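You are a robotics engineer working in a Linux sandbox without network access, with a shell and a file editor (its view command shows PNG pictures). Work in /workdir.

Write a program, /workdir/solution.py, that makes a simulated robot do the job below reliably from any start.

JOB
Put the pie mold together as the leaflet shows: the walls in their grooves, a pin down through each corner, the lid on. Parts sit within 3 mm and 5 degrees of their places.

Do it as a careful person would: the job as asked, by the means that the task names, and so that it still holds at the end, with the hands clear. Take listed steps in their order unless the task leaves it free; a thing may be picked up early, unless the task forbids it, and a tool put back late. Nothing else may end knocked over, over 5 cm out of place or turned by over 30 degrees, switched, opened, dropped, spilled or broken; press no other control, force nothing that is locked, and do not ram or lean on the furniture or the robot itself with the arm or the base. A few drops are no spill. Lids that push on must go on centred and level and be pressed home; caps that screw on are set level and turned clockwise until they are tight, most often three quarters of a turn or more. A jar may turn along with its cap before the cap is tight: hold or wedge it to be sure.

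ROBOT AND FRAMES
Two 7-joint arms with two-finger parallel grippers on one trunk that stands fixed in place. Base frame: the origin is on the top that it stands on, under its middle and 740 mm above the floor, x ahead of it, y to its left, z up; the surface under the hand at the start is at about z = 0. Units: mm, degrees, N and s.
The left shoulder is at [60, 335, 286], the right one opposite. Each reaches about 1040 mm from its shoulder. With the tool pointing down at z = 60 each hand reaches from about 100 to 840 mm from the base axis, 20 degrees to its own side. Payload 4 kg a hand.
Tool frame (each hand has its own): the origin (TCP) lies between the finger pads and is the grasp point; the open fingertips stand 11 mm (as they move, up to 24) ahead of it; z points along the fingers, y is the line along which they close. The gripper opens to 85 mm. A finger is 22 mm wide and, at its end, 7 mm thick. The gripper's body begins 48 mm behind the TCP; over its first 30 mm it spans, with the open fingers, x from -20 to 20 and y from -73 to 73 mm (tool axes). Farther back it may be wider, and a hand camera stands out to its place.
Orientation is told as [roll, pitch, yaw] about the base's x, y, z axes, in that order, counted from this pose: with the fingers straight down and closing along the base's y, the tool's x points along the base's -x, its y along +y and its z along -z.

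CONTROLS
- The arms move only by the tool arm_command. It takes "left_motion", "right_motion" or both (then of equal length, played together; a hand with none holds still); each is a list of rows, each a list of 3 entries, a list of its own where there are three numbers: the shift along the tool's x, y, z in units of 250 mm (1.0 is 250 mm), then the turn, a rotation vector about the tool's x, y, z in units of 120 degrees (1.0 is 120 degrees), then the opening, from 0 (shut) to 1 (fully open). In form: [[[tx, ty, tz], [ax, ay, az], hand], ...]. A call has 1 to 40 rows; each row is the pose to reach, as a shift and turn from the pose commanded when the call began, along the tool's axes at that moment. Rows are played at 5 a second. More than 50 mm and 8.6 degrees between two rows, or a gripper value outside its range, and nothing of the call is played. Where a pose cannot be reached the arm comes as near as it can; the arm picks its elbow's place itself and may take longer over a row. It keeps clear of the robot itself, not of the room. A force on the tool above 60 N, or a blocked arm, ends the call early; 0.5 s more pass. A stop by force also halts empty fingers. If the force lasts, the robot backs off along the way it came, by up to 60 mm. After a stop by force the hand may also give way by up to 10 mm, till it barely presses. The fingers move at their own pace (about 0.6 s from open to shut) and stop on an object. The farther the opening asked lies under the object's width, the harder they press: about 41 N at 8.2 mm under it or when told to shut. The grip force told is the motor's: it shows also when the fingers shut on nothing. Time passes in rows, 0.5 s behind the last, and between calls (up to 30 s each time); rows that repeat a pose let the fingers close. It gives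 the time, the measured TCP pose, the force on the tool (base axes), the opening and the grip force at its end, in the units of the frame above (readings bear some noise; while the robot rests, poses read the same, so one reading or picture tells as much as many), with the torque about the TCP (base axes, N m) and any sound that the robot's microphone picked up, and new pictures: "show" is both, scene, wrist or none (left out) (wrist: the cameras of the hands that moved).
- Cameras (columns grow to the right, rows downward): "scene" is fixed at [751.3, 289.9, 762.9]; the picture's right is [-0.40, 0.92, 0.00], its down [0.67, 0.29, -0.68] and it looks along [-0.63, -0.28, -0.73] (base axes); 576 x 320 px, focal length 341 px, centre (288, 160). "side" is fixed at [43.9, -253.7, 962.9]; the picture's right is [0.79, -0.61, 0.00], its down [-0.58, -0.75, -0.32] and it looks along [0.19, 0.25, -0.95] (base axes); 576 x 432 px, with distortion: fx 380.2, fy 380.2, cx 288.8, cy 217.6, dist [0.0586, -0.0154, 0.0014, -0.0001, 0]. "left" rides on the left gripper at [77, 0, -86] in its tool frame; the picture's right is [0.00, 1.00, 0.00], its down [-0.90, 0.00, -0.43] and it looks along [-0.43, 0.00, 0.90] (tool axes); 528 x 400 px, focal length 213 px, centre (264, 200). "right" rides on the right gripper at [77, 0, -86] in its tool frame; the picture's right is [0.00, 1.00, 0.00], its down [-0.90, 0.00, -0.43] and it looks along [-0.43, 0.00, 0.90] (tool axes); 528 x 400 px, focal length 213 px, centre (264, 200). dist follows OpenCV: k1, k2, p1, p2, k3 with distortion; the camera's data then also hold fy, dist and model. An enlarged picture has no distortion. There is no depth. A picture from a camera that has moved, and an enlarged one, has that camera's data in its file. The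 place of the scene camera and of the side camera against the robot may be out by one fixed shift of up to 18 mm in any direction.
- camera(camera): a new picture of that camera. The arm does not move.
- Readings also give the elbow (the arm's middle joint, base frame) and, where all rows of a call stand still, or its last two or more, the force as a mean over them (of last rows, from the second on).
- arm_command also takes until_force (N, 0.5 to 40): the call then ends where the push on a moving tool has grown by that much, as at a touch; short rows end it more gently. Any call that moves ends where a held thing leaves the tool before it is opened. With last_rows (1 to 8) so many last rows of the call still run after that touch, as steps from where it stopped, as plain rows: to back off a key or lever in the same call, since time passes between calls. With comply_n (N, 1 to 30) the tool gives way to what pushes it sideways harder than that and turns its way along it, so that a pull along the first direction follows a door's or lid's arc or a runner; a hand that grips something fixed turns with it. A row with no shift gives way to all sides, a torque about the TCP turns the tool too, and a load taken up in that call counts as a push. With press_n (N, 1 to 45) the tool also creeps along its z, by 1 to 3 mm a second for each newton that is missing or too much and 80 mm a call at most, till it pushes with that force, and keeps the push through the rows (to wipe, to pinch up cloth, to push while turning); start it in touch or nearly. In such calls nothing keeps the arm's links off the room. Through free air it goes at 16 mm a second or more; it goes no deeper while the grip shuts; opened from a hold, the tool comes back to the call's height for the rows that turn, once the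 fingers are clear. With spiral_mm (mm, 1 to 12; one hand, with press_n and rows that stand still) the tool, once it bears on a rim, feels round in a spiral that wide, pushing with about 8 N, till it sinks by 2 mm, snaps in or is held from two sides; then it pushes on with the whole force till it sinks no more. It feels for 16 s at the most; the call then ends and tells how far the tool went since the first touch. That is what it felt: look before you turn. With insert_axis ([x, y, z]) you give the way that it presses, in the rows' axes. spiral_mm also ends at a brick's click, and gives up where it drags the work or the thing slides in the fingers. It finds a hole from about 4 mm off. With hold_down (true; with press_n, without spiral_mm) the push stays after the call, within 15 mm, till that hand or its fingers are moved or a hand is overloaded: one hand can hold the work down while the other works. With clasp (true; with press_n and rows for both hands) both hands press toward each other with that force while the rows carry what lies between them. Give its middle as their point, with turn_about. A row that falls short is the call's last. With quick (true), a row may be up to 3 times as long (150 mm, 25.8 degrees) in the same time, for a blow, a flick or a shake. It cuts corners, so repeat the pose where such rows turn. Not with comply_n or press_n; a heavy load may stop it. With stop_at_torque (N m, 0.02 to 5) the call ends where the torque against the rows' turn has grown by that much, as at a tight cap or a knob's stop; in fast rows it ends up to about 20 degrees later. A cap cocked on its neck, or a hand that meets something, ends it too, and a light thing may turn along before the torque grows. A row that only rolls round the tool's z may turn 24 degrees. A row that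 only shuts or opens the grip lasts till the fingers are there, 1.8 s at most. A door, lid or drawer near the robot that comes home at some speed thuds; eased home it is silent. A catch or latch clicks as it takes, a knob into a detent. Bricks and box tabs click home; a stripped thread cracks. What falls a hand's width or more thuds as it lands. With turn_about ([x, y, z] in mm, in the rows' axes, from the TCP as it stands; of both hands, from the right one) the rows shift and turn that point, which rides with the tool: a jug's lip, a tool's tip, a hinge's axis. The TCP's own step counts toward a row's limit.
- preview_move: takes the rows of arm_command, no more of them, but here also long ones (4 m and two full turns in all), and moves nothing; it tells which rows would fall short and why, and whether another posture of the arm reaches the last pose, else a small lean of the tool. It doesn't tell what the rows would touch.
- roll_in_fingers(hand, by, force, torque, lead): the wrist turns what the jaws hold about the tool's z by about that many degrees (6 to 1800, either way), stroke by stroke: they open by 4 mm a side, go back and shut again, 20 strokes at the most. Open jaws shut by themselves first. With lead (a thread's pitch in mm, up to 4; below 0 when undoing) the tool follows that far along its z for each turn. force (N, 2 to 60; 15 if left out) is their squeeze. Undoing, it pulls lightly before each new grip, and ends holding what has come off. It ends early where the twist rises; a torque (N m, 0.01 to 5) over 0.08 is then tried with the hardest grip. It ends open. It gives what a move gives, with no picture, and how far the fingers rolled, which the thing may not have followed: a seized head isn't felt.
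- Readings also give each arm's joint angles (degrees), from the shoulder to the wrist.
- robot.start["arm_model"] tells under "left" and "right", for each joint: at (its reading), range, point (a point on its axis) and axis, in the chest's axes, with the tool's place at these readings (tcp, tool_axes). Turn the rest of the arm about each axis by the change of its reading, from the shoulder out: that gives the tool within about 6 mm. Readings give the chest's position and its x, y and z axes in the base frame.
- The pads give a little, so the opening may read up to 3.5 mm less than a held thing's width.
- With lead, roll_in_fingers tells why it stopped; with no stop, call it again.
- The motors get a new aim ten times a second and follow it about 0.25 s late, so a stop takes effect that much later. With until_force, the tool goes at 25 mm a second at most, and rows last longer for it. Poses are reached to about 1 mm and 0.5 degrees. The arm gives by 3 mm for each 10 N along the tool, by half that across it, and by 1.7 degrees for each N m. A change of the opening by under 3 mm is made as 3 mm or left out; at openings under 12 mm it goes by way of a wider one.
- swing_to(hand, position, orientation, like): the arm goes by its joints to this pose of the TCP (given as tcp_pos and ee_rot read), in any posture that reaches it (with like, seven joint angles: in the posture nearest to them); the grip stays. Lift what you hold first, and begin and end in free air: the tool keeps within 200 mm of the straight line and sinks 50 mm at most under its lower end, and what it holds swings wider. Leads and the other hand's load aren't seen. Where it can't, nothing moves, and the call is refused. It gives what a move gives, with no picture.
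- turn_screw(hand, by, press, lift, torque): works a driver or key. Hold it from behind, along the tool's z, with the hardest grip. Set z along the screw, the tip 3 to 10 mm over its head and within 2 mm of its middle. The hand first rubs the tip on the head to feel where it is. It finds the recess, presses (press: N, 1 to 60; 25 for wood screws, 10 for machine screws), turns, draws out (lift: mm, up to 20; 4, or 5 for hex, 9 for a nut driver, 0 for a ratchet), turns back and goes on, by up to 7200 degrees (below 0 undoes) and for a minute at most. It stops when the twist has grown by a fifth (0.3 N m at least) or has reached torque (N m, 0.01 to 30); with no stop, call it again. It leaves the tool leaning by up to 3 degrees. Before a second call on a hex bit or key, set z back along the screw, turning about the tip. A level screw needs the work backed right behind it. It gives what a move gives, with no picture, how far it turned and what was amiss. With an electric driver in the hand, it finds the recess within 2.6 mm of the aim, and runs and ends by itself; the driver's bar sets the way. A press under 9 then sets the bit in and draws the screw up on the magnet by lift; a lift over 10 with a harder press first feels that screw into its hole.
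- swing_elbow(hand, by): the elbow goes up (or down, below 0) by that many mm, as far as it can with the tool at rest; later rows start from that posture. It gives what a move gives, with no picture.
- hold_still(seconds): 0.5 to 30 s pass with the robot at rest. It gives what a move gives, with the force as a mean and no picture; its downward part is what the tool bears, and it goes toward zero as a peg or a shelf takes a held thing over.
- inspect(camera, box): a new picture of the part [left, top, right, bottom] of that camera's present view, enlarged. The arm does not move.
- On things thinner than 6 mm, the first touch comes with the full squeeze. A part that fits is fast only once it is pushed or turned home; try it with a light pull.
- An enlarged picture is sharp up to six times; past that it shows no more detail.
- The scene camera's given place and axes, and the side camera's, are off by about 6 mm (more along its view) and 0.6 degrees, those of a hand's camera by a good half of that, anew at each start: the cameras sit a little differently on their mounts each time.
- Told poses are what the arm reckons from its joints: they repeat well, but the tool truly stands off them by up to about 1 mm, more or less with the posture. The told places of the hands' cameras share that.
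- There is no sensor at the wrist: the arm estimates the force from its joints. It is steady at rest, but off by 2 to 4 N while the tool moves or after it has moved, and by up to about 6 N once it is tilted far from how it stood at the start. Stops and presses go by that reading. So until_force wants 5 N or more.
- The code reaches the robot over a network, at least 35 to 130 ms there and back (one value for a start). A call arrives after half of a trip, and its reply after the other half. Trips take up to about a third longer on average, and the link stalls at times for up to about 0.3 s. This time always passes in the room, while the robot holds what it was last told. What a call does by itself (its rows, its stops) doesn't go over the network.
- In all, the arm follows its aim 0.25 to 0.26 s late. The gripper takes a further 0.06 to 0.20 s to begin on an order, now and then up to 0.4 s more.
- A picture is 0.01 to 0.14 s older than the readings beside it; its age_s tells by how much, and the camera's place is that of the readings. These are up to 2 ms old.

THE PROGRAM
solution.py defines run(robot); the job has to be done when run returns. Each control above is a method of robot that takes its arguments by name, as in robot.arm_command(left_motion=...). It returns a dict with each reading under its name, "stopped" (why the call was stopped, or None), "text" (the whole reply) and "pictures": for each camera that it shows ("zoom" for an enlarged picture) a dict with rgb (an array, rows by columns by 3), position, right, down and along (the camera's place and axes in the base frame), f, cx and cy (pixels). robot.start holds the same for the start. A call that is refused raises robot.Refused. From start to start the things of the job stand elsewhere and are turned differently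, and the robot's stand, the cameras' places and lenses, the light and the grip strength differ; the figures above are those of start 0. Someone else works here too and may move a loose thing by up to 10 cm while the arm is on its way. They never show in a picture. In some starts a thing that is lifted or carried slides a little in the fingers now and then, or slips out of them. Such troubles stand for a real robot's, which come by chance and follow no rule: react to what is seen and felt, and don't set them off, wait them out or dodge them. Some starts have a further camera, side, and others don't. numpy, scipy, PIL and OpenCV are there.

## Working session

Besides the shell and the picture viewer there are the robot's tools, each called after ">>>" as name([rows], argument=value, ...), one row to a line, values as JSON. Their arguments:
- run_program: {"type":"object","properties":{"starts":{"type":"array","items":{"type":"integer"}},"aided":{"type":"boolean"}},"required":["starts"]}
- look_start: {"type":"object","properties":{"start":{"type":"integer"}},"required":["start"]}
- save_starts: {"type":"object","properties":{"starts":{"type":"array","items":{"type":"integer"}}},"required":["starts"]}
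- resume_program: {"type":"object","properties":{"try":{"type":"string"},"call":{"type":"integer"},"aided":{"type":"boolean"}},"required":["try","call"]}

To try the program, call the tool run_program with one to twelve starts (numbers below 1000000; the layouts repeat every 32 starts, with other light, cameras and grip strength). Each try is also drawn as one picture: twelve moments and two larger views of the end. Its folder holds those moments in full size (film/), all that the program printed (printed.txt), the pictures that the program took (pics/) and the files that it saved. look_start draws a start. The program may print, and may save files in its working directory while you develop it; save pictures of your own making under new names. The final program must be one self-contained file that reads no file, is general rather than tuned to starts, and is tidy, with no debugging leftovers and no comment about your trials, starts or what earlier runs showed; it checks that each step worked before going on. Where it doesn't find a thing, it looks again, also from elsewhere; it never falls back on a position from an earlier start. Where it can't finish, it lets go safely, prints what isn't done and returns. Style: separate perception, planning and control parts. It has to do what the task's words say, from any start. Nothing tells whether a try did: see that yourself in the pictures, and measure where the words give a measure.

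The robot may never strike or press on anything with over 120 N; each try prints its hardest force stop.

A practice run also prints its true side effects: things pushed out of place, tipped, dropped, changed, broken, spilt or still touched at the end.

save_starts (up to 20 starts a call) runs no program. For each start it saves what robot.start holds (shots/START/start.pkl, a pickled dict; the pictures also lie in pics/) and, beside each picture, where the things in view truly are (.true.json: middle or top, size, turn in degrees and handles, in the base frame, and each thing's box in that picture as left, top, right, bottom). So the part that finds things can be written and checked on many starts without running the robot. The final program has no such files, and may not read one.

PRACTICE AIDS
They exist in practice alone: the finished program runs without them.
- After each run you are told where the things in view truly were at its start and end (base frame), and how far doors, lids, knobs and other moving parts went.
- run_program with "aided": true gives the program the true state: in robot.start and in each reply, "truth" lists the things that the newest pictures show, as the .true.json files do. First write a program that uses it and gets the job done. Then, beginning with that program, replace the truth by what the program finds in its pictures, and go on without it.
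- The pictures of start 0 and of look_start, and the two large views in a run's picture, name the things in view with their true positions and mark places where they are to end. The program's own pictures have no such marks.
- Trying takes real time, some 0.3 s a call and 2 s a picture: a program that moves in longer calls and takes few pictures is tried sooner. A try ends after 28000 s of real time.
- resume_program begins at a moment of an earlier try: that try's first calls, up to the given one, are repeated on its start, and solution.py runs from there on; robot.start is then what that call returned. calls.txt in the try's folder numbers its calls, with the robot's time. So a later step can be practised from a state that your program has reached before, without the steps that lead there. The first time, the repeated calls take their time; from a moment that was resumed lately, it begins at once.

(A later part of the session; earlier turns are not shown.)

```bash
cd /workdir && cat src/60_control.py src/90_dev.py
```

```text
# ======================================================================================
# Control: moving one arm and its camera
# ======================================================================================

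PARKED_JOINTS = np.array([0.0, 0, 0, 38, 0, 108, 0])


class Setback(Exception):
    """A step did not work out; the job looks again and tries anew."""


class Arm:
    """One arm: what it was last told, what it last read, and what it holds."""

    def __init__(self, robot, name):
        self.robot, self.name, self.reading = robot, name, robot.start
        chest = pose(robot.start["chest position"], Rotation.from_matrix(np.array(robot.start["chest axes"]).T).as_matrix())
        self.chain = Chain(robot.start["arm_model"][name], chest)
        self.side = np.sign(self.chain.root[1])
        self.aim, self.grip, self.parked = self.pose, FULL_OPENING, False
        self.load, self.grasp, self.misses = None, None, 0
        picture = robot.start["pictures"][name]
        self.focal, self.middle = picture["f"], np.array([picture["cx"], picture["cy"]])
        self.frame = np.array(picture["rgb"].shape[1::-1])
        self.camera = inverse(self.pose) @ View.told_pose(picture)

    @property
    def pose(self):
        axes = Rotation.from_euler("xyz", self.reading[self.name + "_ee_rot"], degrees=True).as_matrix()
        return pose(self.reading[self.name + "_tcp_pos"], axes @ TOOL_DOWN)

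    @property
    def opening(self):
        return max(self.reading[self.name + "_opening"], 0.0)

    @property
    def force(self):
        return np.array(self.reading[self.name + "_wrist_force"])

    @property
    def joints(self):
        return np.array(self.reading[self.name + "_joint angles"])

    @property
    def hand(self):
        return Body(hand_shape(round(self.opening)), self.pose)

    @property
    def carried(self):
        """The load where it now is."""
        return Body(self.load.shape, self.pose @ self.load.pose)

    @property
    def bite(self):
        """How deep the load sits between the fingers."""
        cloud = self.load.cloud
        return fingertip(self.grasp.width) - cloud[np.abs(cloud[:, 0]) < 11, 2].min(initial=fingertip(self.grasp.width))

    @property
    def slides(self):
        """By how much the load may have slid since it was last seen, and still be in the fingers."""
        return np.arange(-max((self.load.pose @ self.grasp.tool)[2, 3], 0), max(self.bite, 1), 3.0)

    def rows(self, path):
        """Rows for a path; the turn stays continuous past half a turn."""
        rows, last = [], np.zeros(3)
        for place in path:
            local = inverse(self.aim) @ place
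            spin = Rotation.from_matrix(local[:3, :3]).as_rotvec(degrees=True)
            last = min(spin, spin - 360 * unit(spin), key=lambda option: np.linalg.norm(option - last))
            rows.append([(local[:3, 3] / 250).tolist(), (last / 120).tolist(), float(self.grip / FULL_OPENING)])
        return rows

    def can_follow(self, path):
        picked = path[::-1][::int(np.ceil(len(path) / 40))][::-1]
        try:
            reply = self.robot.preview_move(**{self.name + "_motion": self.rows(picked)})
        except self.robot.Refused as refusal:
            log("   preview refused", refusal)  # DEV
            return False
        if "fall short" in reply["text"]: log("   preview", reply["text"][:200], self.joints.round(), path[-1][:3, 3].round())  # DEV
        return "fall short" not in reply["text"]

    def follow(self, path, touching=False, **options):
        """Plays a path. Gives why it stopped early, or None."""
        while path:
            count = next((i for i, place in enumerate(path[:40]) if gap(self.aim, place)[1] > 100), min(40, len(path)))
            piece, path = path[:max(count, 1)], path[max(count, 1):]
            self.reading = self.robot.arm_command(**{self.name + "_motion": self.rows(piece)}, show="none", **options)
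            stopped = self.reading["stopped"] or ("out of reach" if "out of reach" in self.reading["text"] else None)
            if stopped:
                log("   stopped", self.name, stopped, self.pose[:3, 3], self.force)  # DEV
                self.aim = self.pose
                return stopped
            miss = twist_between(piece[-1], self.pose)
            self.aim = twisted(piece[-1], miss * (0 if touching else 1.0 if np.linalg.norm(miss[:3]) > 4 else 0.25))
        return None

    def move(self, goal, step=45.0):
        """Goes straight to the goal, through free air."""
        stopped = self.follow(straight(self.aim, goal, step))
        if stopped:
            raise Setback(f"the {self.name} arm was stopped: {stopped}")

    def feel(self, goal, step=2.0, force=10.0):
        """Creeps toward the goal. Tells whether something holds the tool back; a second, slower touch confirms it."""
        way, touched = unit(goal[:3, 3] - self.pose[:3, 3]), False
        while not touched and self.follow(straight(self.aim, goal, step), touching=True, until_force=force):
            touched = self.follow(straight(self.aim, goal, 1.0)[:10], touching=True, until_force=force)
        log("   feel", bool(touched), twist_between(goal, self.pose)[:3].round(1), self.force)  # DEV
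        self.check_load()
        return bool(touched) or (goal - self.pose)[:3, 3] @ way > 1.5

    def wiggle(self, middle, radius):
        """Circles outward and back in round a pose, level with the table."""
        radii = radius * np.interp(np.arange(28), (0, 10, 20, 27), (0.2, 1, 1, 0))
        self.follow([shifted(middle, size * turn(Z, 45 * i)[:, 0]) for i, size in enumerate(radii)], touching=True)
        log("   wiggle", twist_between(middle, self.pose)[:3].round(1), self.force)  # DEV

    def ease_down(self, goal):
        """Lowers the load to the goal, shaking it past edges that it catches on. Gives how far above it it stays."""
        def above():
            return self.pose[2, 3] - goal[2, 3]

        for radius in (0, 1.3, 2.2):
            if radius:
                self.wiggle(shifted(goal, max(above() - 2, 0) * Z), radius)
            self.feel(shifted(goal, -3.5 * Z), 1.0, 8.0)
            if above() < 1:
                break
        return above()

    def peck(self, goal):
        """Lowers a pin gently to the goal; where it lands on a rim, it lifts off and tries beside. Tells whether it got there."""
        for attempt, shift in enumerate([np.zeros(3), *(1.5 * turn(Z, yaw) @ unit(goal[:3, 1] * [1, 1, 0]) for yaw in (90, 270, 0, 180))]):
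            if attempt:
                self.move(shifted(self.aim, 4 * Z))
                self.settle(shifted(goal, shift + (self.aim - goal)[2, 3] * Z))
            self.follow(straight(self.aim, shifted(goal, shift), 0.8), touching=True, until_force=6)
            log("   peck", attempt, twist_between(goal, self.pose)[:3].round(1), self.force)  # DEV
            self.check_load()
            if (self.pose - goal)[2, 3] < 2.5:
                return True
        return False

    def check_load(self):
        if self.load and self.opening < max(self.grasp.width - 4, 0.8):
            shape, self.load = self.load.shape, None
            raise Setback(f"a {NAMES[shape]} slipped out of the fingers")

    def settle(self, goal, tolerance=(0.3, 0.15)):
        """Goes to the goal and takes out what the arm is still off by."""
        self.move(goal, 15.0)
        for _ in range(3):
            if (np.array(gap(self.pose, goal)) < tolerance).all():
                break
            self.aim = self.pose
            self.move(goal)

    def set_grip(self, opening):
        self.grip = float(np.clip(opening, 0, FULL_OPENING))
        self.follow([self.aim] * 5, touching=True)

    def swing(self, goal, like):
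        """Goes by the joints; tells whether the arm got there."""
        angles = Rotation.from_matrix(goal[:3, :3] @ TOOL_DOWN).as_euler("xyz", degrees=True)
        try:
            self.reading = self.robot.swing_to(hand=self.name, position=goal[:3, 3].tolist(),
                                               orientation=angles.tolist(), like=like.tolist())
        except self.robot.Refused as refusal:
            log("   swing refused", self.name, refusal, self.joints.round(), like.round())  # DEV
            return False
        arrived = gap(self.pose, goal)[0] < 4 and not self.reading["stopped"]
        if not arrived: log("   swing failed", self.name, self.reading["text"][:200])  # DEV
        self.aim = goal if arrived else self.pose
        return arrived

    def rise(self, height):
        """Lifts the hand and its load straight up until all is above the height."""
        lift = height - lowest(self.aim, self.opening, self.load)
        if lift > 1:
            self.follow(straight(self.aim, shifted(self.aim, lift * Z)))

    def withdraw(self):
        """Takes the hand, with what it still holds, up and out of whatever it is among."""
        if self.load and self.opening < max(self.grasp.width - 4, 0.8):
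            self.load = None
        if not self.parked:
            self.aim = self.pose
            if not self.load and self.pose[2, 3] < 250:
                self.follow(straight(self.aim, backed_off(self.aim, 40), 10.0))
            if self.load and lowest(self.aim, self.opening, self.load) < 75:
                self.feel(shifted(self.aim, 60 * Z), 5.0, 20.0)
            self.rise(CRUISE + 30)

    def change_posture(self, goal, room):
        """Swings, high over the table, into the posture that suits the goal."""
        (posture,), _ = self.chain.postures([goal])
        if not self.parked:
            self.rise(300)
        for x, y in ((310, 200 * self.side), (330, 60 * self.side), (380, 300 * self.side)):
            tools = [tool_down((x, y, 400 if self.load else 340), yaw) for yaw in range(0, 360, 15)]
            joints, strains = self.chain.postures(tools)
            best = np.argmin(strains + np.abs(joints[:, 6] - posture[6]) / 30)
            if room.clearance([tools[best]], self.opening, self.load) > 20 and self.swing(tools[best], joints[best]):
                self.parked = False
                return
        raise Setback(f"the {self.name} arm finds no way to its work")

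    def travel(self, goal, room):
        """Goes to a goal in free air, round whatever is in the way."""
        for fresh_posture in (self.parked, True):
            if fresh_posture:
                self.change_posture(goal, room)
            for path in itertools.islice(plan_routes(self, goal, room), 4):
                if self.can_follow(path):
                    stopped = self.follow(path)
                    log("  travel", self.name, len(path), goal[:3, 3].round(), self.joints.round(), stopped or "")  # DEV
                    if stopped:
                        raise Setback(f"the {self.name} arm was stopped: {stopped}")
                    return
        raise Setback(f"the {self.name} arm finds no route")

    def park(self, room):
        """Folds the arm up, out of the other's way."""
        if not self.parked:
            self.rise(300)
            joints = PARKED_JOINTS + [0, 0, 0, 0, 0, 0, np.clip(self.joints[6], -90, 90)]
            goal = self.chain.poses(joints)[0]
            if not self.swing(goal, joints):
                self.change_posture(tool_down((330, 200 * self.side, 340), 150 * self.side), room)
                if not self.swing(goal, joints):
                    raise Setback(f"the {self.name} arm cannot be folded up")
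            self.parked = True

    def pixels(self, tool, points):
        """Where the points show in the camera's whole picture with the tool at a pose, and their depths."""
        local = apply(inverse(tool @ self.camera), points)
        depth = np.maximum(local[:, 2:], 30)
        return self.middle + self.focal * local[:, :2] / depth, depth

    def frame_round(self, points, margin):
        """The part of the picture that holds the points with margin (mm) round them."""
        pixels, depth = self.pixels(self.pose, points)
        pad = margin * self.focal / depth
        low, high = np.clip((pixels - pad).min(0), 0, self.frame), np.clip((pixels + pad).max(0), 0, self.frame)
        size = self.frame * np.clip(((high - low) / self.frame).max(), 1 / 5.5, 1)
        corner = np.clip((low + high - size) / 2, 0, self.frame - size)
        return [*corner, *(corner + size)]

    def pictures(self, boxes):
        """Views of parts of the camera's picture, once the arm rests."""
        self.reading = self.robot.hold_still(seconds=0.5)
        self.check_load()
        shot = Shot(self.pose @ self.camera, [self.hand])
        return [View(self.robot.inspect(camera=self.name, box=[int(round(edge)) for edge in box])["pictures"]["zoom"], shot)
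                for box in boxes]

    def look_at(self, *point_sets, margin=12.0):
        return self.pictures([self.frame_round(points, margin) for points in point_sets])

    def calibrate(self):
        """Finds how the camera sits on the hand."""
        if self.opening < FULL_OPENING - 1:
            self.set_grip(FULL_OPENING)
        lines = apply(self.pose, OPEN_FINGERS.skeleton)
        views = self.look_at(*(lines[side * OPEN_FINGERS.skeleton[:, 1] > 0] for side in (1, -1)))
        views[0].shot.hand.clear()
        self.camera = self.camera @ camera_error(views, self.pose)

    def look_round(self):
        """Views of all that the fingers leave free, and of the whole picture."""
        return self.pictures([np.tile(self.frame, 2) * box for box in ((0, 0, 0.59, 0.59), (0.41, 0, 1, 0.59), (0, 0, 1, 1))])
import pickle, time
np.set_printoptions(suppress=True,precision=2,linewidth=200)
TAG={BASE:'base',LONG_WALL:'long',SHORT_WALL:'short',LID:'lid',PIN:'pin',LEAFLET:'leaf'}
TRUE={BASE:'pie mold base',LONG_WALL:'long mold wall',SHORT_WALL:'short mold wall',LID:'pie mold lid',PIN:'corner pin',LEAFLET:'leaflet'}
DEV=dict(n=0,truth=[],calls=0,file=None,t0=time.process_time())
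def dev_start(robot):
    for side in ('left','right'):
        if side not in robot.start['pictures']: robot.start['pictures'][side]=robot.camera(camera=side)['pictures'][side]
    DEV.update(n=0,truth=robot.start.get('truth') or [],calls=0,file=open('log.txt','w'))
    for name in ('arm_command','hold_still','swing_to','inspect','preview_move','swing_elbow','camera'):
        def wrap(f):
            def g(**k):
                r=f(**k);DEV['calls']+=1
                for t in r.get('truth') or []:
                    same=[o for o in DEV['truth'] if o['name']==t['name']]
                    DEV['truth']=[o for o in DEV['truth'] if not(o['name']==t['name'] and np.linalg.norm(np.array(o['centre'])-t['centre'])<25)]+[t]
                return r
            return g
        try: setattr(robot,name,wrap(getattr(robot,name)))
        except Exception as e: print('wrap',e)
def log(*a):
    if DEV['file']: print('%4d %3.0f'%(DEV['calls'],time.process_time()-DEV['t0']),*a,file=DEV['file'],flush=True)
def descr(b):
    s='%s %.2f %s yaw=%.1f lean=%.1f'%(TAG[b.shape],b.match,np.round(b.centre,1),heading(b.pose[:3,0]),b.lean)
    ts=[t for t in DEV['truth'] if t['name']==TRUE[b.shape]]
    if ts and b.shape is not LEAFLET:
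        t=min(ts,key=lambda t:np.linalg.norm(b.centre-t['centre']))
        dy=(heading(b.pose[:3,0])-t['yaw'])%360-180
        if b.shape in (BASE,LID): dy=(dy+90)%180-90
        s+=' <%s %.0f t%d>'%(np.round(b.centre-t['centre'],1),0 if b.shape is PIN else dy,t['tilt'])
    return s
def pack(views):
    shots=list(dict.fromkeys(v.shot for v in views))
    return dict(shots=[dict(told=s.pose,hand=[(b.pose,0,round(-2*b.shape.high[5][1])) for b in s.hand[:1]]) for s in shots],
      views=[dict(png=cv2.imencode('.png',v.rgb)[1],f=v.focal,cx=v.middle[0]+.5,cy=v.middle[1]+.5,shot=shots.index(v.shot)) for v in views])
SHAPES={v:k for k,v in globals().items() if isinstance(v,Shape)}
def packb(bodies): return [(SHAPES.get(b.shape),b.pose,b.match) for b in bodies if b.shape in SHAPES]
def dump(name,views,job):
    DEV['n']+=1
    pickle.dump(dict(pack(views),extra=dict(truth=DEV['truth'],bodies=packb(job.table.bodies()))),open('%03d_%s.pkl'%(DEV['n'],name),'wb'))
    log('mounts',*[a.camera[:3,3] for a in job.arms])
def snap(name,views,bodies,others):
    DEV['n']+=1
    pickle.dump(dict(pack(views),extra=dict(truth=DEV['truth'],bodies=packb(bodies),others=packb([o for o in others if o not in bodies]))),open('%03d_%s.pkl'%(DEV['n'],name),'wb'))
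    log('   snap',DEV['n'],name)

import io, base64, zlib
RESUME=None
class _P(pickle.Pickler):
    def persistent_id(self,o):
        if isinstance(o,Shape): return ('S',SHAPES[o])
        if isinstance(o,Place): return ('P',PLACES.index(o))
        if isinstance(o,type) and o.__name__ in ('Body','Grasp'): return ('S',o.__name__)
class _U(pickle.Unpickler):
    def persistent_load(self,p): return globals()[p[1]] if p[0]=='S' else PLACES[p[1]]
def _flat(o):
    if isinstance(o,(Body,Grasp)): return ('OBJ',type(o).__name__,_flat(o.__dict__))
    if isinstance(o,dict): return {k:_flat(v) for k,v in o.items()}
    if isinstance(o,list): return [_flat(v) for v in o]
    return o
def _unflat(o):
    if isinstance(o,tuple) and len(o)==3 and isinstance(o[0],str) and o[0]=='OBJ':
        x=object.__new__(globals()[o[1]]);x.__dict__.update(_unflat(o[2]));return x
    if isinstance(o,dict): return {k:_unflat(v) for k,v in o.items()}
    if isinstance(o,list): return [_unflat(v) for v in o]
    return o
def keep(job):
    st=dict(table=job.table.__dict__,arms=[{k:v for k,v in a.__dict__.items() if k not in ('robot','chain')} for a in job.arms],calls=DEV['calls'],truth=DEV['truth'])
    for a in st['arms']: a['reading']={k:v for k,v in a['reading'].items() if k not in ('pictures','truth')}
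    f=io.BytesIO();_P(f).dump(_flat(st))
    open('state_%04d.z'%DEV['calls'],'wb').write(zlib.compress(f.getvalue()))
def load_state(raw): return _unflat(_U(io.BytesIO(zlib.decompress(raw))).load())
def dev_restore(job):
    if not RESUME: return False
    st=load_state(base64.b64decode(RESUME))
    job.table.__dict__.update(st['table'])
    for a,s in zip(job.arms,st['arms']): a.__dict__.update(s)
    DEV['calls']=st['calls']+2;DEV['truth']=st['truth']
    job.work();job.finish()
    return True
```

```bash
cd /workdir && cat src/70_job.py
```

```text
# ======================================================================================
# The job
# ======================================================================================

SURVEY_HEIGHT = 430.0
NEAR_STATIONS = [((190, -200), (230, -250)), ((190, -10), (270, -50)), ((440, -10), (290, -50)), ((440, -230), (250, -250)),
                 ((440, 130), (290, 130)), ((440, 380), (290, 380)), ((230, 370), (320, 380)), ((190, 130), (290, 150))]
FAR_STATIONS = [((600, -40), (640, 30)), ((740, 10), (700, 60)), ((700, 170), (700, 80)), ((560, 220), (620, 100))]

# The stops of a part on its way in: how far outward of its place and how far above it. A short wall comes
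# down outside the long walls' knuckles and then slides in between them, so that their roundness guides it.
APPROACHES = {LONG_WALL: ((-12, 96), (-12, 20)), LID: ((0, 47), (0, 28), (0, 15)),
              SHORT_WALL: ((17, 96), (17, 58), (17, 34), (3.2, 34), (3.2, 16))}
LEAST_BITE = {LONG_WALL: 14, SHORT_WALL: 14, PIN: 0, LID: 0}
MOST_SETBACKS, MOST_IN_A_ROW = 20, 10


class Job:
    def __init__(self, robot):
        self.robot = robot
        self.arms = [Arm(robot, "right"), Arm(robot, "left")]
        self.table = Table([arm.chain.root for arm in self.arms])
        self.failed = []

    def room(self, *left_out):
        return Room(self.table.obstacles(*left_out), self.failed)

    def other(self, arm):
        return self.arms[arm is self.arms[0]]

    def travel(self, arm, goal):
        """Takes one arm somewhere, with the other out of its way."""
        self.other(arm).park(self.room())
        arm.travel(goal, self.room())

    # ---------------------------------------------------------------------------- looking

    def go_and_see(self, arm, eyes, points):
        """Brings the camera to one of the eyes; tells whether that worked."""
        tool = plan_viewpoint(arm, eyes, points, self.room())
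        if tool is None:
            return False
        if not arm.load and arm.grip < FULL_OPENING:
            arm.set_grip(FULL_OPENING)
        self.travel(arm, tool)
        return True

    def tour(self, stations):
        views = []
        for arm in sorted(self.arms, key=lambda arm: arm.parked):
            for eye, middle in stations:
                ring = [[*middle, 30] + 150 * turn(Z, yaw)[:, 0] for yaw in range(0, 360, 30)]
                if (eye[1] > 50) == (arm.side > 0) and self.go_and_see(arm, [np.array([*eye, SURVEY_HEIGHT])], ring):
                    views += arm.look_round()
        return views

    def survey(self):
        """Looks over the table, further out too if something is missing, and finds everything anew."""
        table, views = self.table, []
        held = [arm.load for arm in self.arms if arm.load]
        for arm in self.arms:
            arm.park(self.room())
        for stations in (NEAR_STATIONS, FAR_STATIONS):
            more = self.tour(stations)
            if more:
                views += more
                if not table.leaflet:
                    table.find_leaflet(views)
                table.search_mold(views)
                if table.placed:
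                    self.inspect_mold(min(self.arms, key=lambda arm: arm.parked))
                table.take_stock(views, held)
                table.adopt()
            if table.base and not any(table.missing(shape, held) for shape in NAMES):
                break
        dump("survey", views, self)  # DEV
        if not table.base:
            raise Setback("the mold's base is not in sight")

    def look_from_sides(self, arm, points, across, count=2):
        """Views of the points from eyes round them, starting in the direction across."""
        views, middle = [], np.mean(points, 0)
        for side in range(count):
            bearings = 360 / count * side + np.array([0, 35, -35, 70, -70])
            eyes = [middle + reach * turn(Z, bearing) @ across + 220 * Z for reach in (120, 60) for bearing in bearings]
            if self.go_and_see(arm, eyes, points):
                views += arm.look_at(points, margin=20)
        return views

    def examine(self, arm, part):
        """Looks closely at a part and fits it anew. Gives the views, or None if it is not there."""
        across = unit(np.cross(part.pose[:3, 0] if part.shape is not PIN else part.centre - arm.chain.root, Z))
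        views = self.look_from_sides(arm, part.corners, across) or self.look_from_sides(self.other(arm), part.corners, across)
        return views if views and self.table.refresh(part, views) else None

    def inspect_mold(self, arm):
        """Checks that the placed parts sit in their places; those that do not count as loose. Tells whether it saw them all."""
        table = self.table
        points = np.vstack([body.corners for body in table.mold])
        across = table.base.pose[:3, :3] @ unit([1, 1.5, 0])
        views = self.look_from_sides(arm, points, across) or self.look_from_sides(self.other(arm), points, across)
        snap("inspect", views, table.mold, table.bodies())  # DEV
        seen = True
        for place in table.check_mold(views):
            part = table.placed[place]
            there = self.examine(arm, part)
            if not there or not table.sits_in(place, part):
                print(f"a {NAMES[place.shape]} does not sit in its place")
                table.loose.append(table.placed.pop(place))
                seen = seen and there
        table.adopt()
        return bool(seen)

    def sight_load(self, arm, views, steady=False):
        """Notes how the load sits in the fingers; gives it where it is."""
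        arm.load.pose = arm.grasp.clamped(arm.load)
        load = fit_load(arm.carried, arm.pose @ arm.grasp.pads, views, self.table.bodies(), () if steady else arm.slides)
        arm.load.pose = inverse(arm.pose) @ load.pose
        log("   load", descr(load), twist_between(arm.grasp.pads, arm.load.pose @ arm.grasp.tool @ arm.grasp.pads).round(1))  # DEV
        return load

    def sight_mold(self, arm, views, spread):
        match = self.table.locate_mold(views, [arm.carried], spread, 0.6)
        log("   mold %.2f" % match, descr(self.table.base))  # DEV
        snap("sight", views, [arm.carried, *self.table.mold], self.table.bodies())  # DEV
        if match < 0.3:
            raise Setback("the mold is not where it was")

    def sight(self, arm, place, spread=0.4, steady=False):
        """Sees the load and the mold in the same pictures."""
        views = arm.look_at(np.vstack([arm.carried.corners, self.table.base.corners]), self.near_end(arm, place))
        self.sight_load(arm, views, steady)
        self.sight_mold(arm, views, spread)
        log("   rel", twist_between(place.pose, inverse(self.table.base.pose) @ arm.carried.pose).round(2))  # DEV

    def near_end(self, arm, place):
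        """The part of the load that lies toward the camera, as it is now and in its place."""
        cloud = arm.load.cloud
        local = arm.load.shape.cloud[cloud[:, 0] > cloud[:, 0].max() - 50]
        return np.vstack([apply(arm.carried.pose, local), apply(self.table.nearest_goal(place, arm.carried), local)])

    # ---------------------------------------------------------------------------- taking

    def grip(self, arm, part, grasp):
        """Closes in on a part from just over it and takes hold."""
        tool = part.pose @ grasp.entry
        advance = fingertip(grasp.width) - fingertip(grasp.opening)
        arm.settle(backed_off(tool, 26), (0.6, 0.4))
        on_table = lowest(backed_off(tool, -2), grasp.width) < BOARD_TOP + 6
        if arm.feel(backed_off(tool, -advance - 1) if on_table else tool, 2.0 if on_table else 4.0):
            short = -apply(inverse(tool), arm.pose[:3, 3])[2]
            if not on_table or short + advance > 9:
                raise Setback(f"the fingers met something at a {NAMES[part.shape]}")
            tool = backed_off(tool, max(short + advance + 0.2, 0))
        arm.move(tool)
        arm.set_grip(0)
        log("  grip", arm.name, arm.opening, arm.force)  # DEV
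        if not -4 < arm.opening - grasp.width < 2.5 or arm.opening < 0.8:
            arm.set_grip(grasp.opening)
            raise Setback(f"the fingers missed a {NAMES[part.shape]}")
        arm.load = Body(part.shape, grasp.clamped(Body(part.shape, inverse(arm.pose) @ part.pose)))
        arm.grasp, arm.misses = grasp, 0

    def pick(self, arm, part, grasp, views):
        self.failed.append(part.pose @ grasp.entry)
        self.travel(arm, backed_off(part.pose @ grasp.entry, 95))
        above = arm.look_at(part.corners, margin=20)
        check = polish(Body(part.shape, part.pose), above, self.table.bodies(part), rough_belief(part, 0.5), 0.7)
        log("  hover", descr(check))  # DEV
        snap("hover", above, [check], self.table.bodies(part))  # DEV
        if check.match < 0.3 or np.linalg.norm(check.centre - part.centre) > 5:
            raise Setback(f"a {NAMES[part.shape]} has moved")
        polish(part, views + above, self.table.bodies(part), rough_belief(part, 0.4), 0.6)
        log("  final", descr(part))  # DEV
        arm.set_grip(grasp.opening)
        self.grip(arm, part, grasp)
        self.failed.pop()
        self.table.loose.remove(part)
        if part.shape is PIN:
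            self.sight_load(arm, arm.look_at(arm.carried.corners), steady=True)
        arm.move(shifted(arm.aim, 32 * Z), 8.0)

    def fetch(self):
        """Picks up what lies in the mold's way, from the top down, else a part whose turn it is. Gives the arm that holds it."""
        table = self.table

        def plan(part):
            return plan_pick(part, table.goals(part.shape) if part.shape is table.due else [], self.arms, self.room(part))

        def planned(parts):
            return [(way, part) for way, part in zip(map(plan, parts), parts) if way]

        due = [part for part in table.loose if part.shape is table.due]
        plans = planned(table.in_the_way()) or planned(due)
        if not plans:
            table.phantoms += due
            raise Setback(f"no {NAMES[table.due]} is in reach")
        (cost, arm, _), part = min(plans, key=lambda option: option[0][0] - option[1].centre[2] * bool(table.in_the_way()))
        log("fit", descr(part), arm.name, "%.1f" % cost)  # DEV
        views = self.examine(arm, part)
        if not views:
            table.phantoms.append(part)
            raise Setback(f"a {NAMES[part.shape]} is not where it seemed")
        table.adopt()
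        if part not in table.loose:
            return None
        way = plan(part)
        if not way:
            raise Setback(f"a {NAMES[part.shape]} cannot be taken")
        self.pick(way[1], part, way[2], views)
        return way[1]

    def hand_over(self, giver):
        """Passes a wall that was lying to the other hand, which takes it by its upper edge. Gives the arm that then holds it."""
        taker, shape = self.other(giver), giver.load.shape
        way = giver.misses < 2 and plan_meeting(shape, giver, giver.grasp, taker, self.table.goals(shape), self.room())
        if not way:
            return giver
        _, meeting, take = way
        giver.misses += 1
        self.travel(giver, meeting @ inverse(giver.load.pose))
        wall = self.sight_load(giver, giver.look_at(giver.carried.corners))
        taker.set_grip(take.opening)
        taker.travel(backed_off(wall.pose @ take.tool, 90), Room([*self.table.obstacles(), giver.hand, wall]))
        views = taker.look_at(wall.corners)
        polish(wall, views, [giver.hand], Belief(wall.pose, (2, 2, 2, 1, 1, 1), pose(wall.centre)), 0.6)
        log("  taker sees", descr(wall), twist_between(giver.carried.pose, wall.pose).round(1))  # DEV
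        snap("taker", views, [wall], [giver.hand])  # DEV
        self.grip(taker, wall, take)
        giver.load = None
        giver.set_grip(FULL_OPENING)
        giver.move(backed_off(giver.aim, 90), 20.0)
        return taker

    # ---------------------------------------------------------------------------- putting

    def over_mouth(self, arm, mouth, yaw, height):
        """The tool's pose with the held pin upright and its point at a height over a bore's mouth."""
        return pose(mouth.pose[:3, 3] + height * Z, turn(Z, yaw)) @ inverse(arm.load.pose)

    def sight_point(self, arm, mouth, yaw):
        """Brings a held pin high over a bore and notes where its point is."""
        self.travel(arm, self.over_mouth(arm, mouth, yaw, 50))
        views = arm.look_at(arm.carried.corners, arm.carried.pose[None, :3, 3])
        pin = self.sight_load(arm, views[:1])
        fit_point(pin, arm.pose @ arm.grasp.pads, views[1])
        snap("point", views, [pin], [])  # DEV
        arm.load.pose = inverse(arm.pose) @ pin.pose

    def thread_pin(self, arm, mouth, yaw, depths):
        """Lowers a pin into a bore, by way of the depths. Tells whether it reached the last of them."""
        arm.settle(self.over_mouth(arm, mouth, yaw, 50), (1, 0.3))
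        if arm.feel(self.over_mouth(arm, mouth, yaw, 14), 4.0, 8.0):
            return False
        views = arm.look_at(arm.carried.corners, mouth.corners)
        pin = fit_load(arm.carried, arm.pose @ arm.grasp.pads, views[:1], self.table.bodies(), arm.slides)
        if np.linalg.norm(pin.centre - arm.carried.centre) > 2.5 or not fit_mouth(mouth, views[1], [arm.carried]):
            log("   slid or no bore", pin.centre - arm.carried.centre)  # DEV
            return False
        snap("bore", views, [arm.carried, mouth], [])  # DEV
        arm.settle(self.over_mouth(arm, mouth, yaw, 6), (0.25, 0.15))
        *stages, goal = (self.over_mouth(arm, mouth, yaw, -depth) for depth in depths)
        if not all(map(arm.peck, stages)):
            return False
        arm.feel(shifted(goal, -3.5 * Z), 1.5, 8.0)
        return (arm.pose - goal)[2, 3] < 5

    def insert_pin(self, arm, place, spin):
        """Lowers a pin through the two knuckles of a corner. Tells whether it went home."""
        yaw = heading(self.table.goal(place, spin)[:3, 0])
        self.sight_point(arm, self.table.mouth(place), yaw)
        self.sight_mold(arm, arm.look_at(np.vstack([body.corners for body in self.table.mold])), 1.0)
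        return self.thread_pin(arm, self.table.mouth(place), yaw, (10, 32, PIN_SHAFT))

    def stow_pin(self, arm):
        """Stands the held pin in a free socket. Tells whether that worked."""
        spots = list(itertools.product(self.table.free_sockets(), range(0, 360, 30)))
        best = plan_delivery(arm, [pose(socket.pose[:3, 3], turn(Z, yaw)) for socket, yaw in spots], self.room()) if spots else None
        if best is None:
            return False
        socket, yaw = spots[best]
        mouth = Body(SOCKET_MOUTH, pose((*socket.pose[:2, 3], BOARD_TOP + SOCKET_DEPTH)))
        self.sight_point(arm, mouth, yaw)
        if not self.thread_pin(arm, mouth, yaw, (10, SOCKET_DEPTH)):
            self.table.sockets.remove(socket)
            self.table.fixtures.append(socket)
            raise Setback("a corner pin does not go into a socket")
        self.table.loose.append(self.let_go(arm))
        return True

    def stand_on_rim(self, arm, tool):
        """Stands a wall beside its groove, which levels it in the fingers and tells how high it is held."""
        slid = -arm.slides[0]
        arm.feel(shifted(tool, -(12 + slid) * Z), 1.5, 14.0)
        goal, wall = tool @ arm.load.pose, arm.carried.pose
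        pitch = goal[:3, 1] * (twist_between(wall, goal)[3:] @ goal[:3, 1])
        wall = twisted_about(wall, np.concatenate([np.zeros(3), pitch]), (arm.pose @ arm.grasp.pads)[:3, 3])
        rise = goal[2, 3] - wall[2, 3]
        log("   rim: pitch %.1f rise %.1f" % (pitch @ goal[:3, 1], rise))  # DEV
        if not -9 < rise < 4 + slid:
            return False
        arm.load.pose = inverse(arm.pose) @ shifted(wall, rise * Z)
        arm.aim = arm.pose
        arm.move(shifted(arm.aim, 3 * Z))
        return True

    def insert(self, arm, place, spin):
        """Lowers the load into its place, looking at both on the way. Tells whether it went home."""
        def tool(outward, height):
            return self.table.goal(place, spin) @ pose((0, outward, height)) @ inverse(arm.load.pose)

        stops = APPROACHES[place.shape]
        self.travel(arm, tool(*stops[0]))
        self.sight(arm, place, 1.0)
        if arm.bite < LEAST_BITE[place.shape]:
            return False
        for stop, onward in zip(stops, stops[1:]):
            arm.settle(tool(*stop))
            if arm.feel(tool(*onward), 4.0 if onward[1] < stop[1] else 1.5, 8.0):
                return False
            self.sight(arm, place)
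        arm.settle(tool(*stops[-1]))
        if place.shape in WALLS:
            rim = BOARD_TOP - GROOVE_FLOOR
            if not self.stand_on_rim(arm, tool(stops[-1][0], rim)):
                return False
            arm.settle(tool(0, rim + 3))
            self.sight(arm, place, steady=True)
            arm.settle(tool(0, rim + 2.5))
        left = arm.ease_down(tool(0, 0))
        log("   left %.1f" % left)  # DEV
        return left < 2

    def let_go(self, arm):
        """Opens the fingers and takes the hand away. Gives the part as it was left."""
        arm.check_load()
        arm.aim = arm.pose
        part, arm.load = arm.carried, None
        arm.set_grip(arm.grasp.release)
        arm.move(backed_off(arm.aim, 35), 10.0)
        arm.rise(CRUISE + 30)
        return part

    def set_down(self, arm):
        """Stands the load on a bare spot of the table; a pin goes into a socket if there is one."""
        if arm.load.shape is PIN and self.stow_pin(arm):
            return
        rest = plan_rest(arm, self.arms, self.table)
        if rest is None:
            raise Setback(f"there is no room to put a {NAMES[arm.load.shape]} down")
        log("  set down at", rest[:3, 3].round(), heading(rest[:3, 0]))  # DEV
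        self.travel(arm, shifted(rest @ inverse(arm.load.pose), CRUISE * Z))
        self.sight_load(arm, arm.look_at(arm.carried.corners))
        tool = rest @ inverse(arm.load.pose)
        arm.settle(shifted(tool, CRUISE * Z), (1, 0.4))
        if not arm.feel(shifted(tool, 14 * Z), 5.0):
            arm.feel(shifted(tool, -5 * Z), 1.0, 8.0)
            arm.aim = arm.pose
        if arm.pose[2, 3] > tool[2, 3] + BOARD_TOP + 4:
            raise Setback("something lies on the spot that seemed bare")
        self.table.loose.append(self.let_go(arm))

    def deliver(self, arm):
        """Puts the load in its place; or down, if it is not its turn or it has to be taken anew."""
        keep(self)  # DEV
        table, shape = self.table, arm.load.shape
        ways, goals = [(place, spin) for place in table.open_places(shape) for spin in place.turns], table.goals(shape)
        ready = shape is table.due and not table.in_the_way() and not arm.grasp.flat
        while ready and arm.misses < 4 and arm.bite >= LEAST_BITE[shape]:
            best = plan_delivery(arm, goals, self.room())
            if best is None:
                break
            self.failed.append(goals[best] @ inverse(arm.load.pose))
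            arm.misses += 1
            if (self.insert_pin if shape is PIN else self.insert)(arm, *ways[best]):
                self.failed.pop()
                table.placed[ways[best][0]] = self.let_go(arm)
                if not self.inspect_mold(arm):
                    raise Setback("a part of the mold has gone from its place")
                return
            arm.withdraw()
            if arm.misses % 2 == 0 or not arm.load:
                raise Setback(f"a {NAMES[shape]} does not go in")
        self.set_down(arm)

    # ---------------------------------------------------------------------------- the steps

    def step(self):
        keep(self)  # DEV
        arm = next((arm for arm in self.arms if arm.load), None) or self.fetch()
        if arm:
            self.deliver(self.hand_over(arm) if arm.grasp.flat else arm)

    def work(self):
        """Fits part after part; after a setback it draws back and looks anew. Gives up after too many."""
        setbacks, idle, most, fresh = 0, 0, 0, False
        fresh = bool(RESUME)  # DEV
        while self.table.due and setbacks < MOST_SETBACKS and idle < MOST_IN_A_ROW:
            try:
                if not fresh:
                    for arm in sorted(self.arms, key=lambda arm: bool(arm.load)):
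                        arm.withdraw()
                    self.survey()
                    fresh = True
                self.step()
            except (Setback, self.robot.Refused) as setback:
                print("setback:", setback)
                log("SETBACK", setback)  # DEV
                setbacks, fresh = setbacks + 1, False
            idle, most = 0 if len(self.table.placed) > most else idle + 1, max(most, len(self.table.placed))

    def finish(self):
        """Leaves both hands empty and clear, and says what is not done."""
        for arm in self.arms:
            try:
                arm.withdraw()
                if arm.load:
                    self.set_down(arm)
            except (Setback, self.robot.Refused) as setback:
                print("setback:", setback)
        undone = [NAMES[place.shape] for place in PLACES if place not in self.table.placed]
        print("not in place: " + ", ".join(undone) if undone else "the pie mold is together")


def run(robot):
    dev_start(robot)  # DEV
    job = Job(robot)
    if dev_restore(job): return  # DEV
    for arm in job.arms:
        arm.calibrate()
    job.work()
    job.finish()
```

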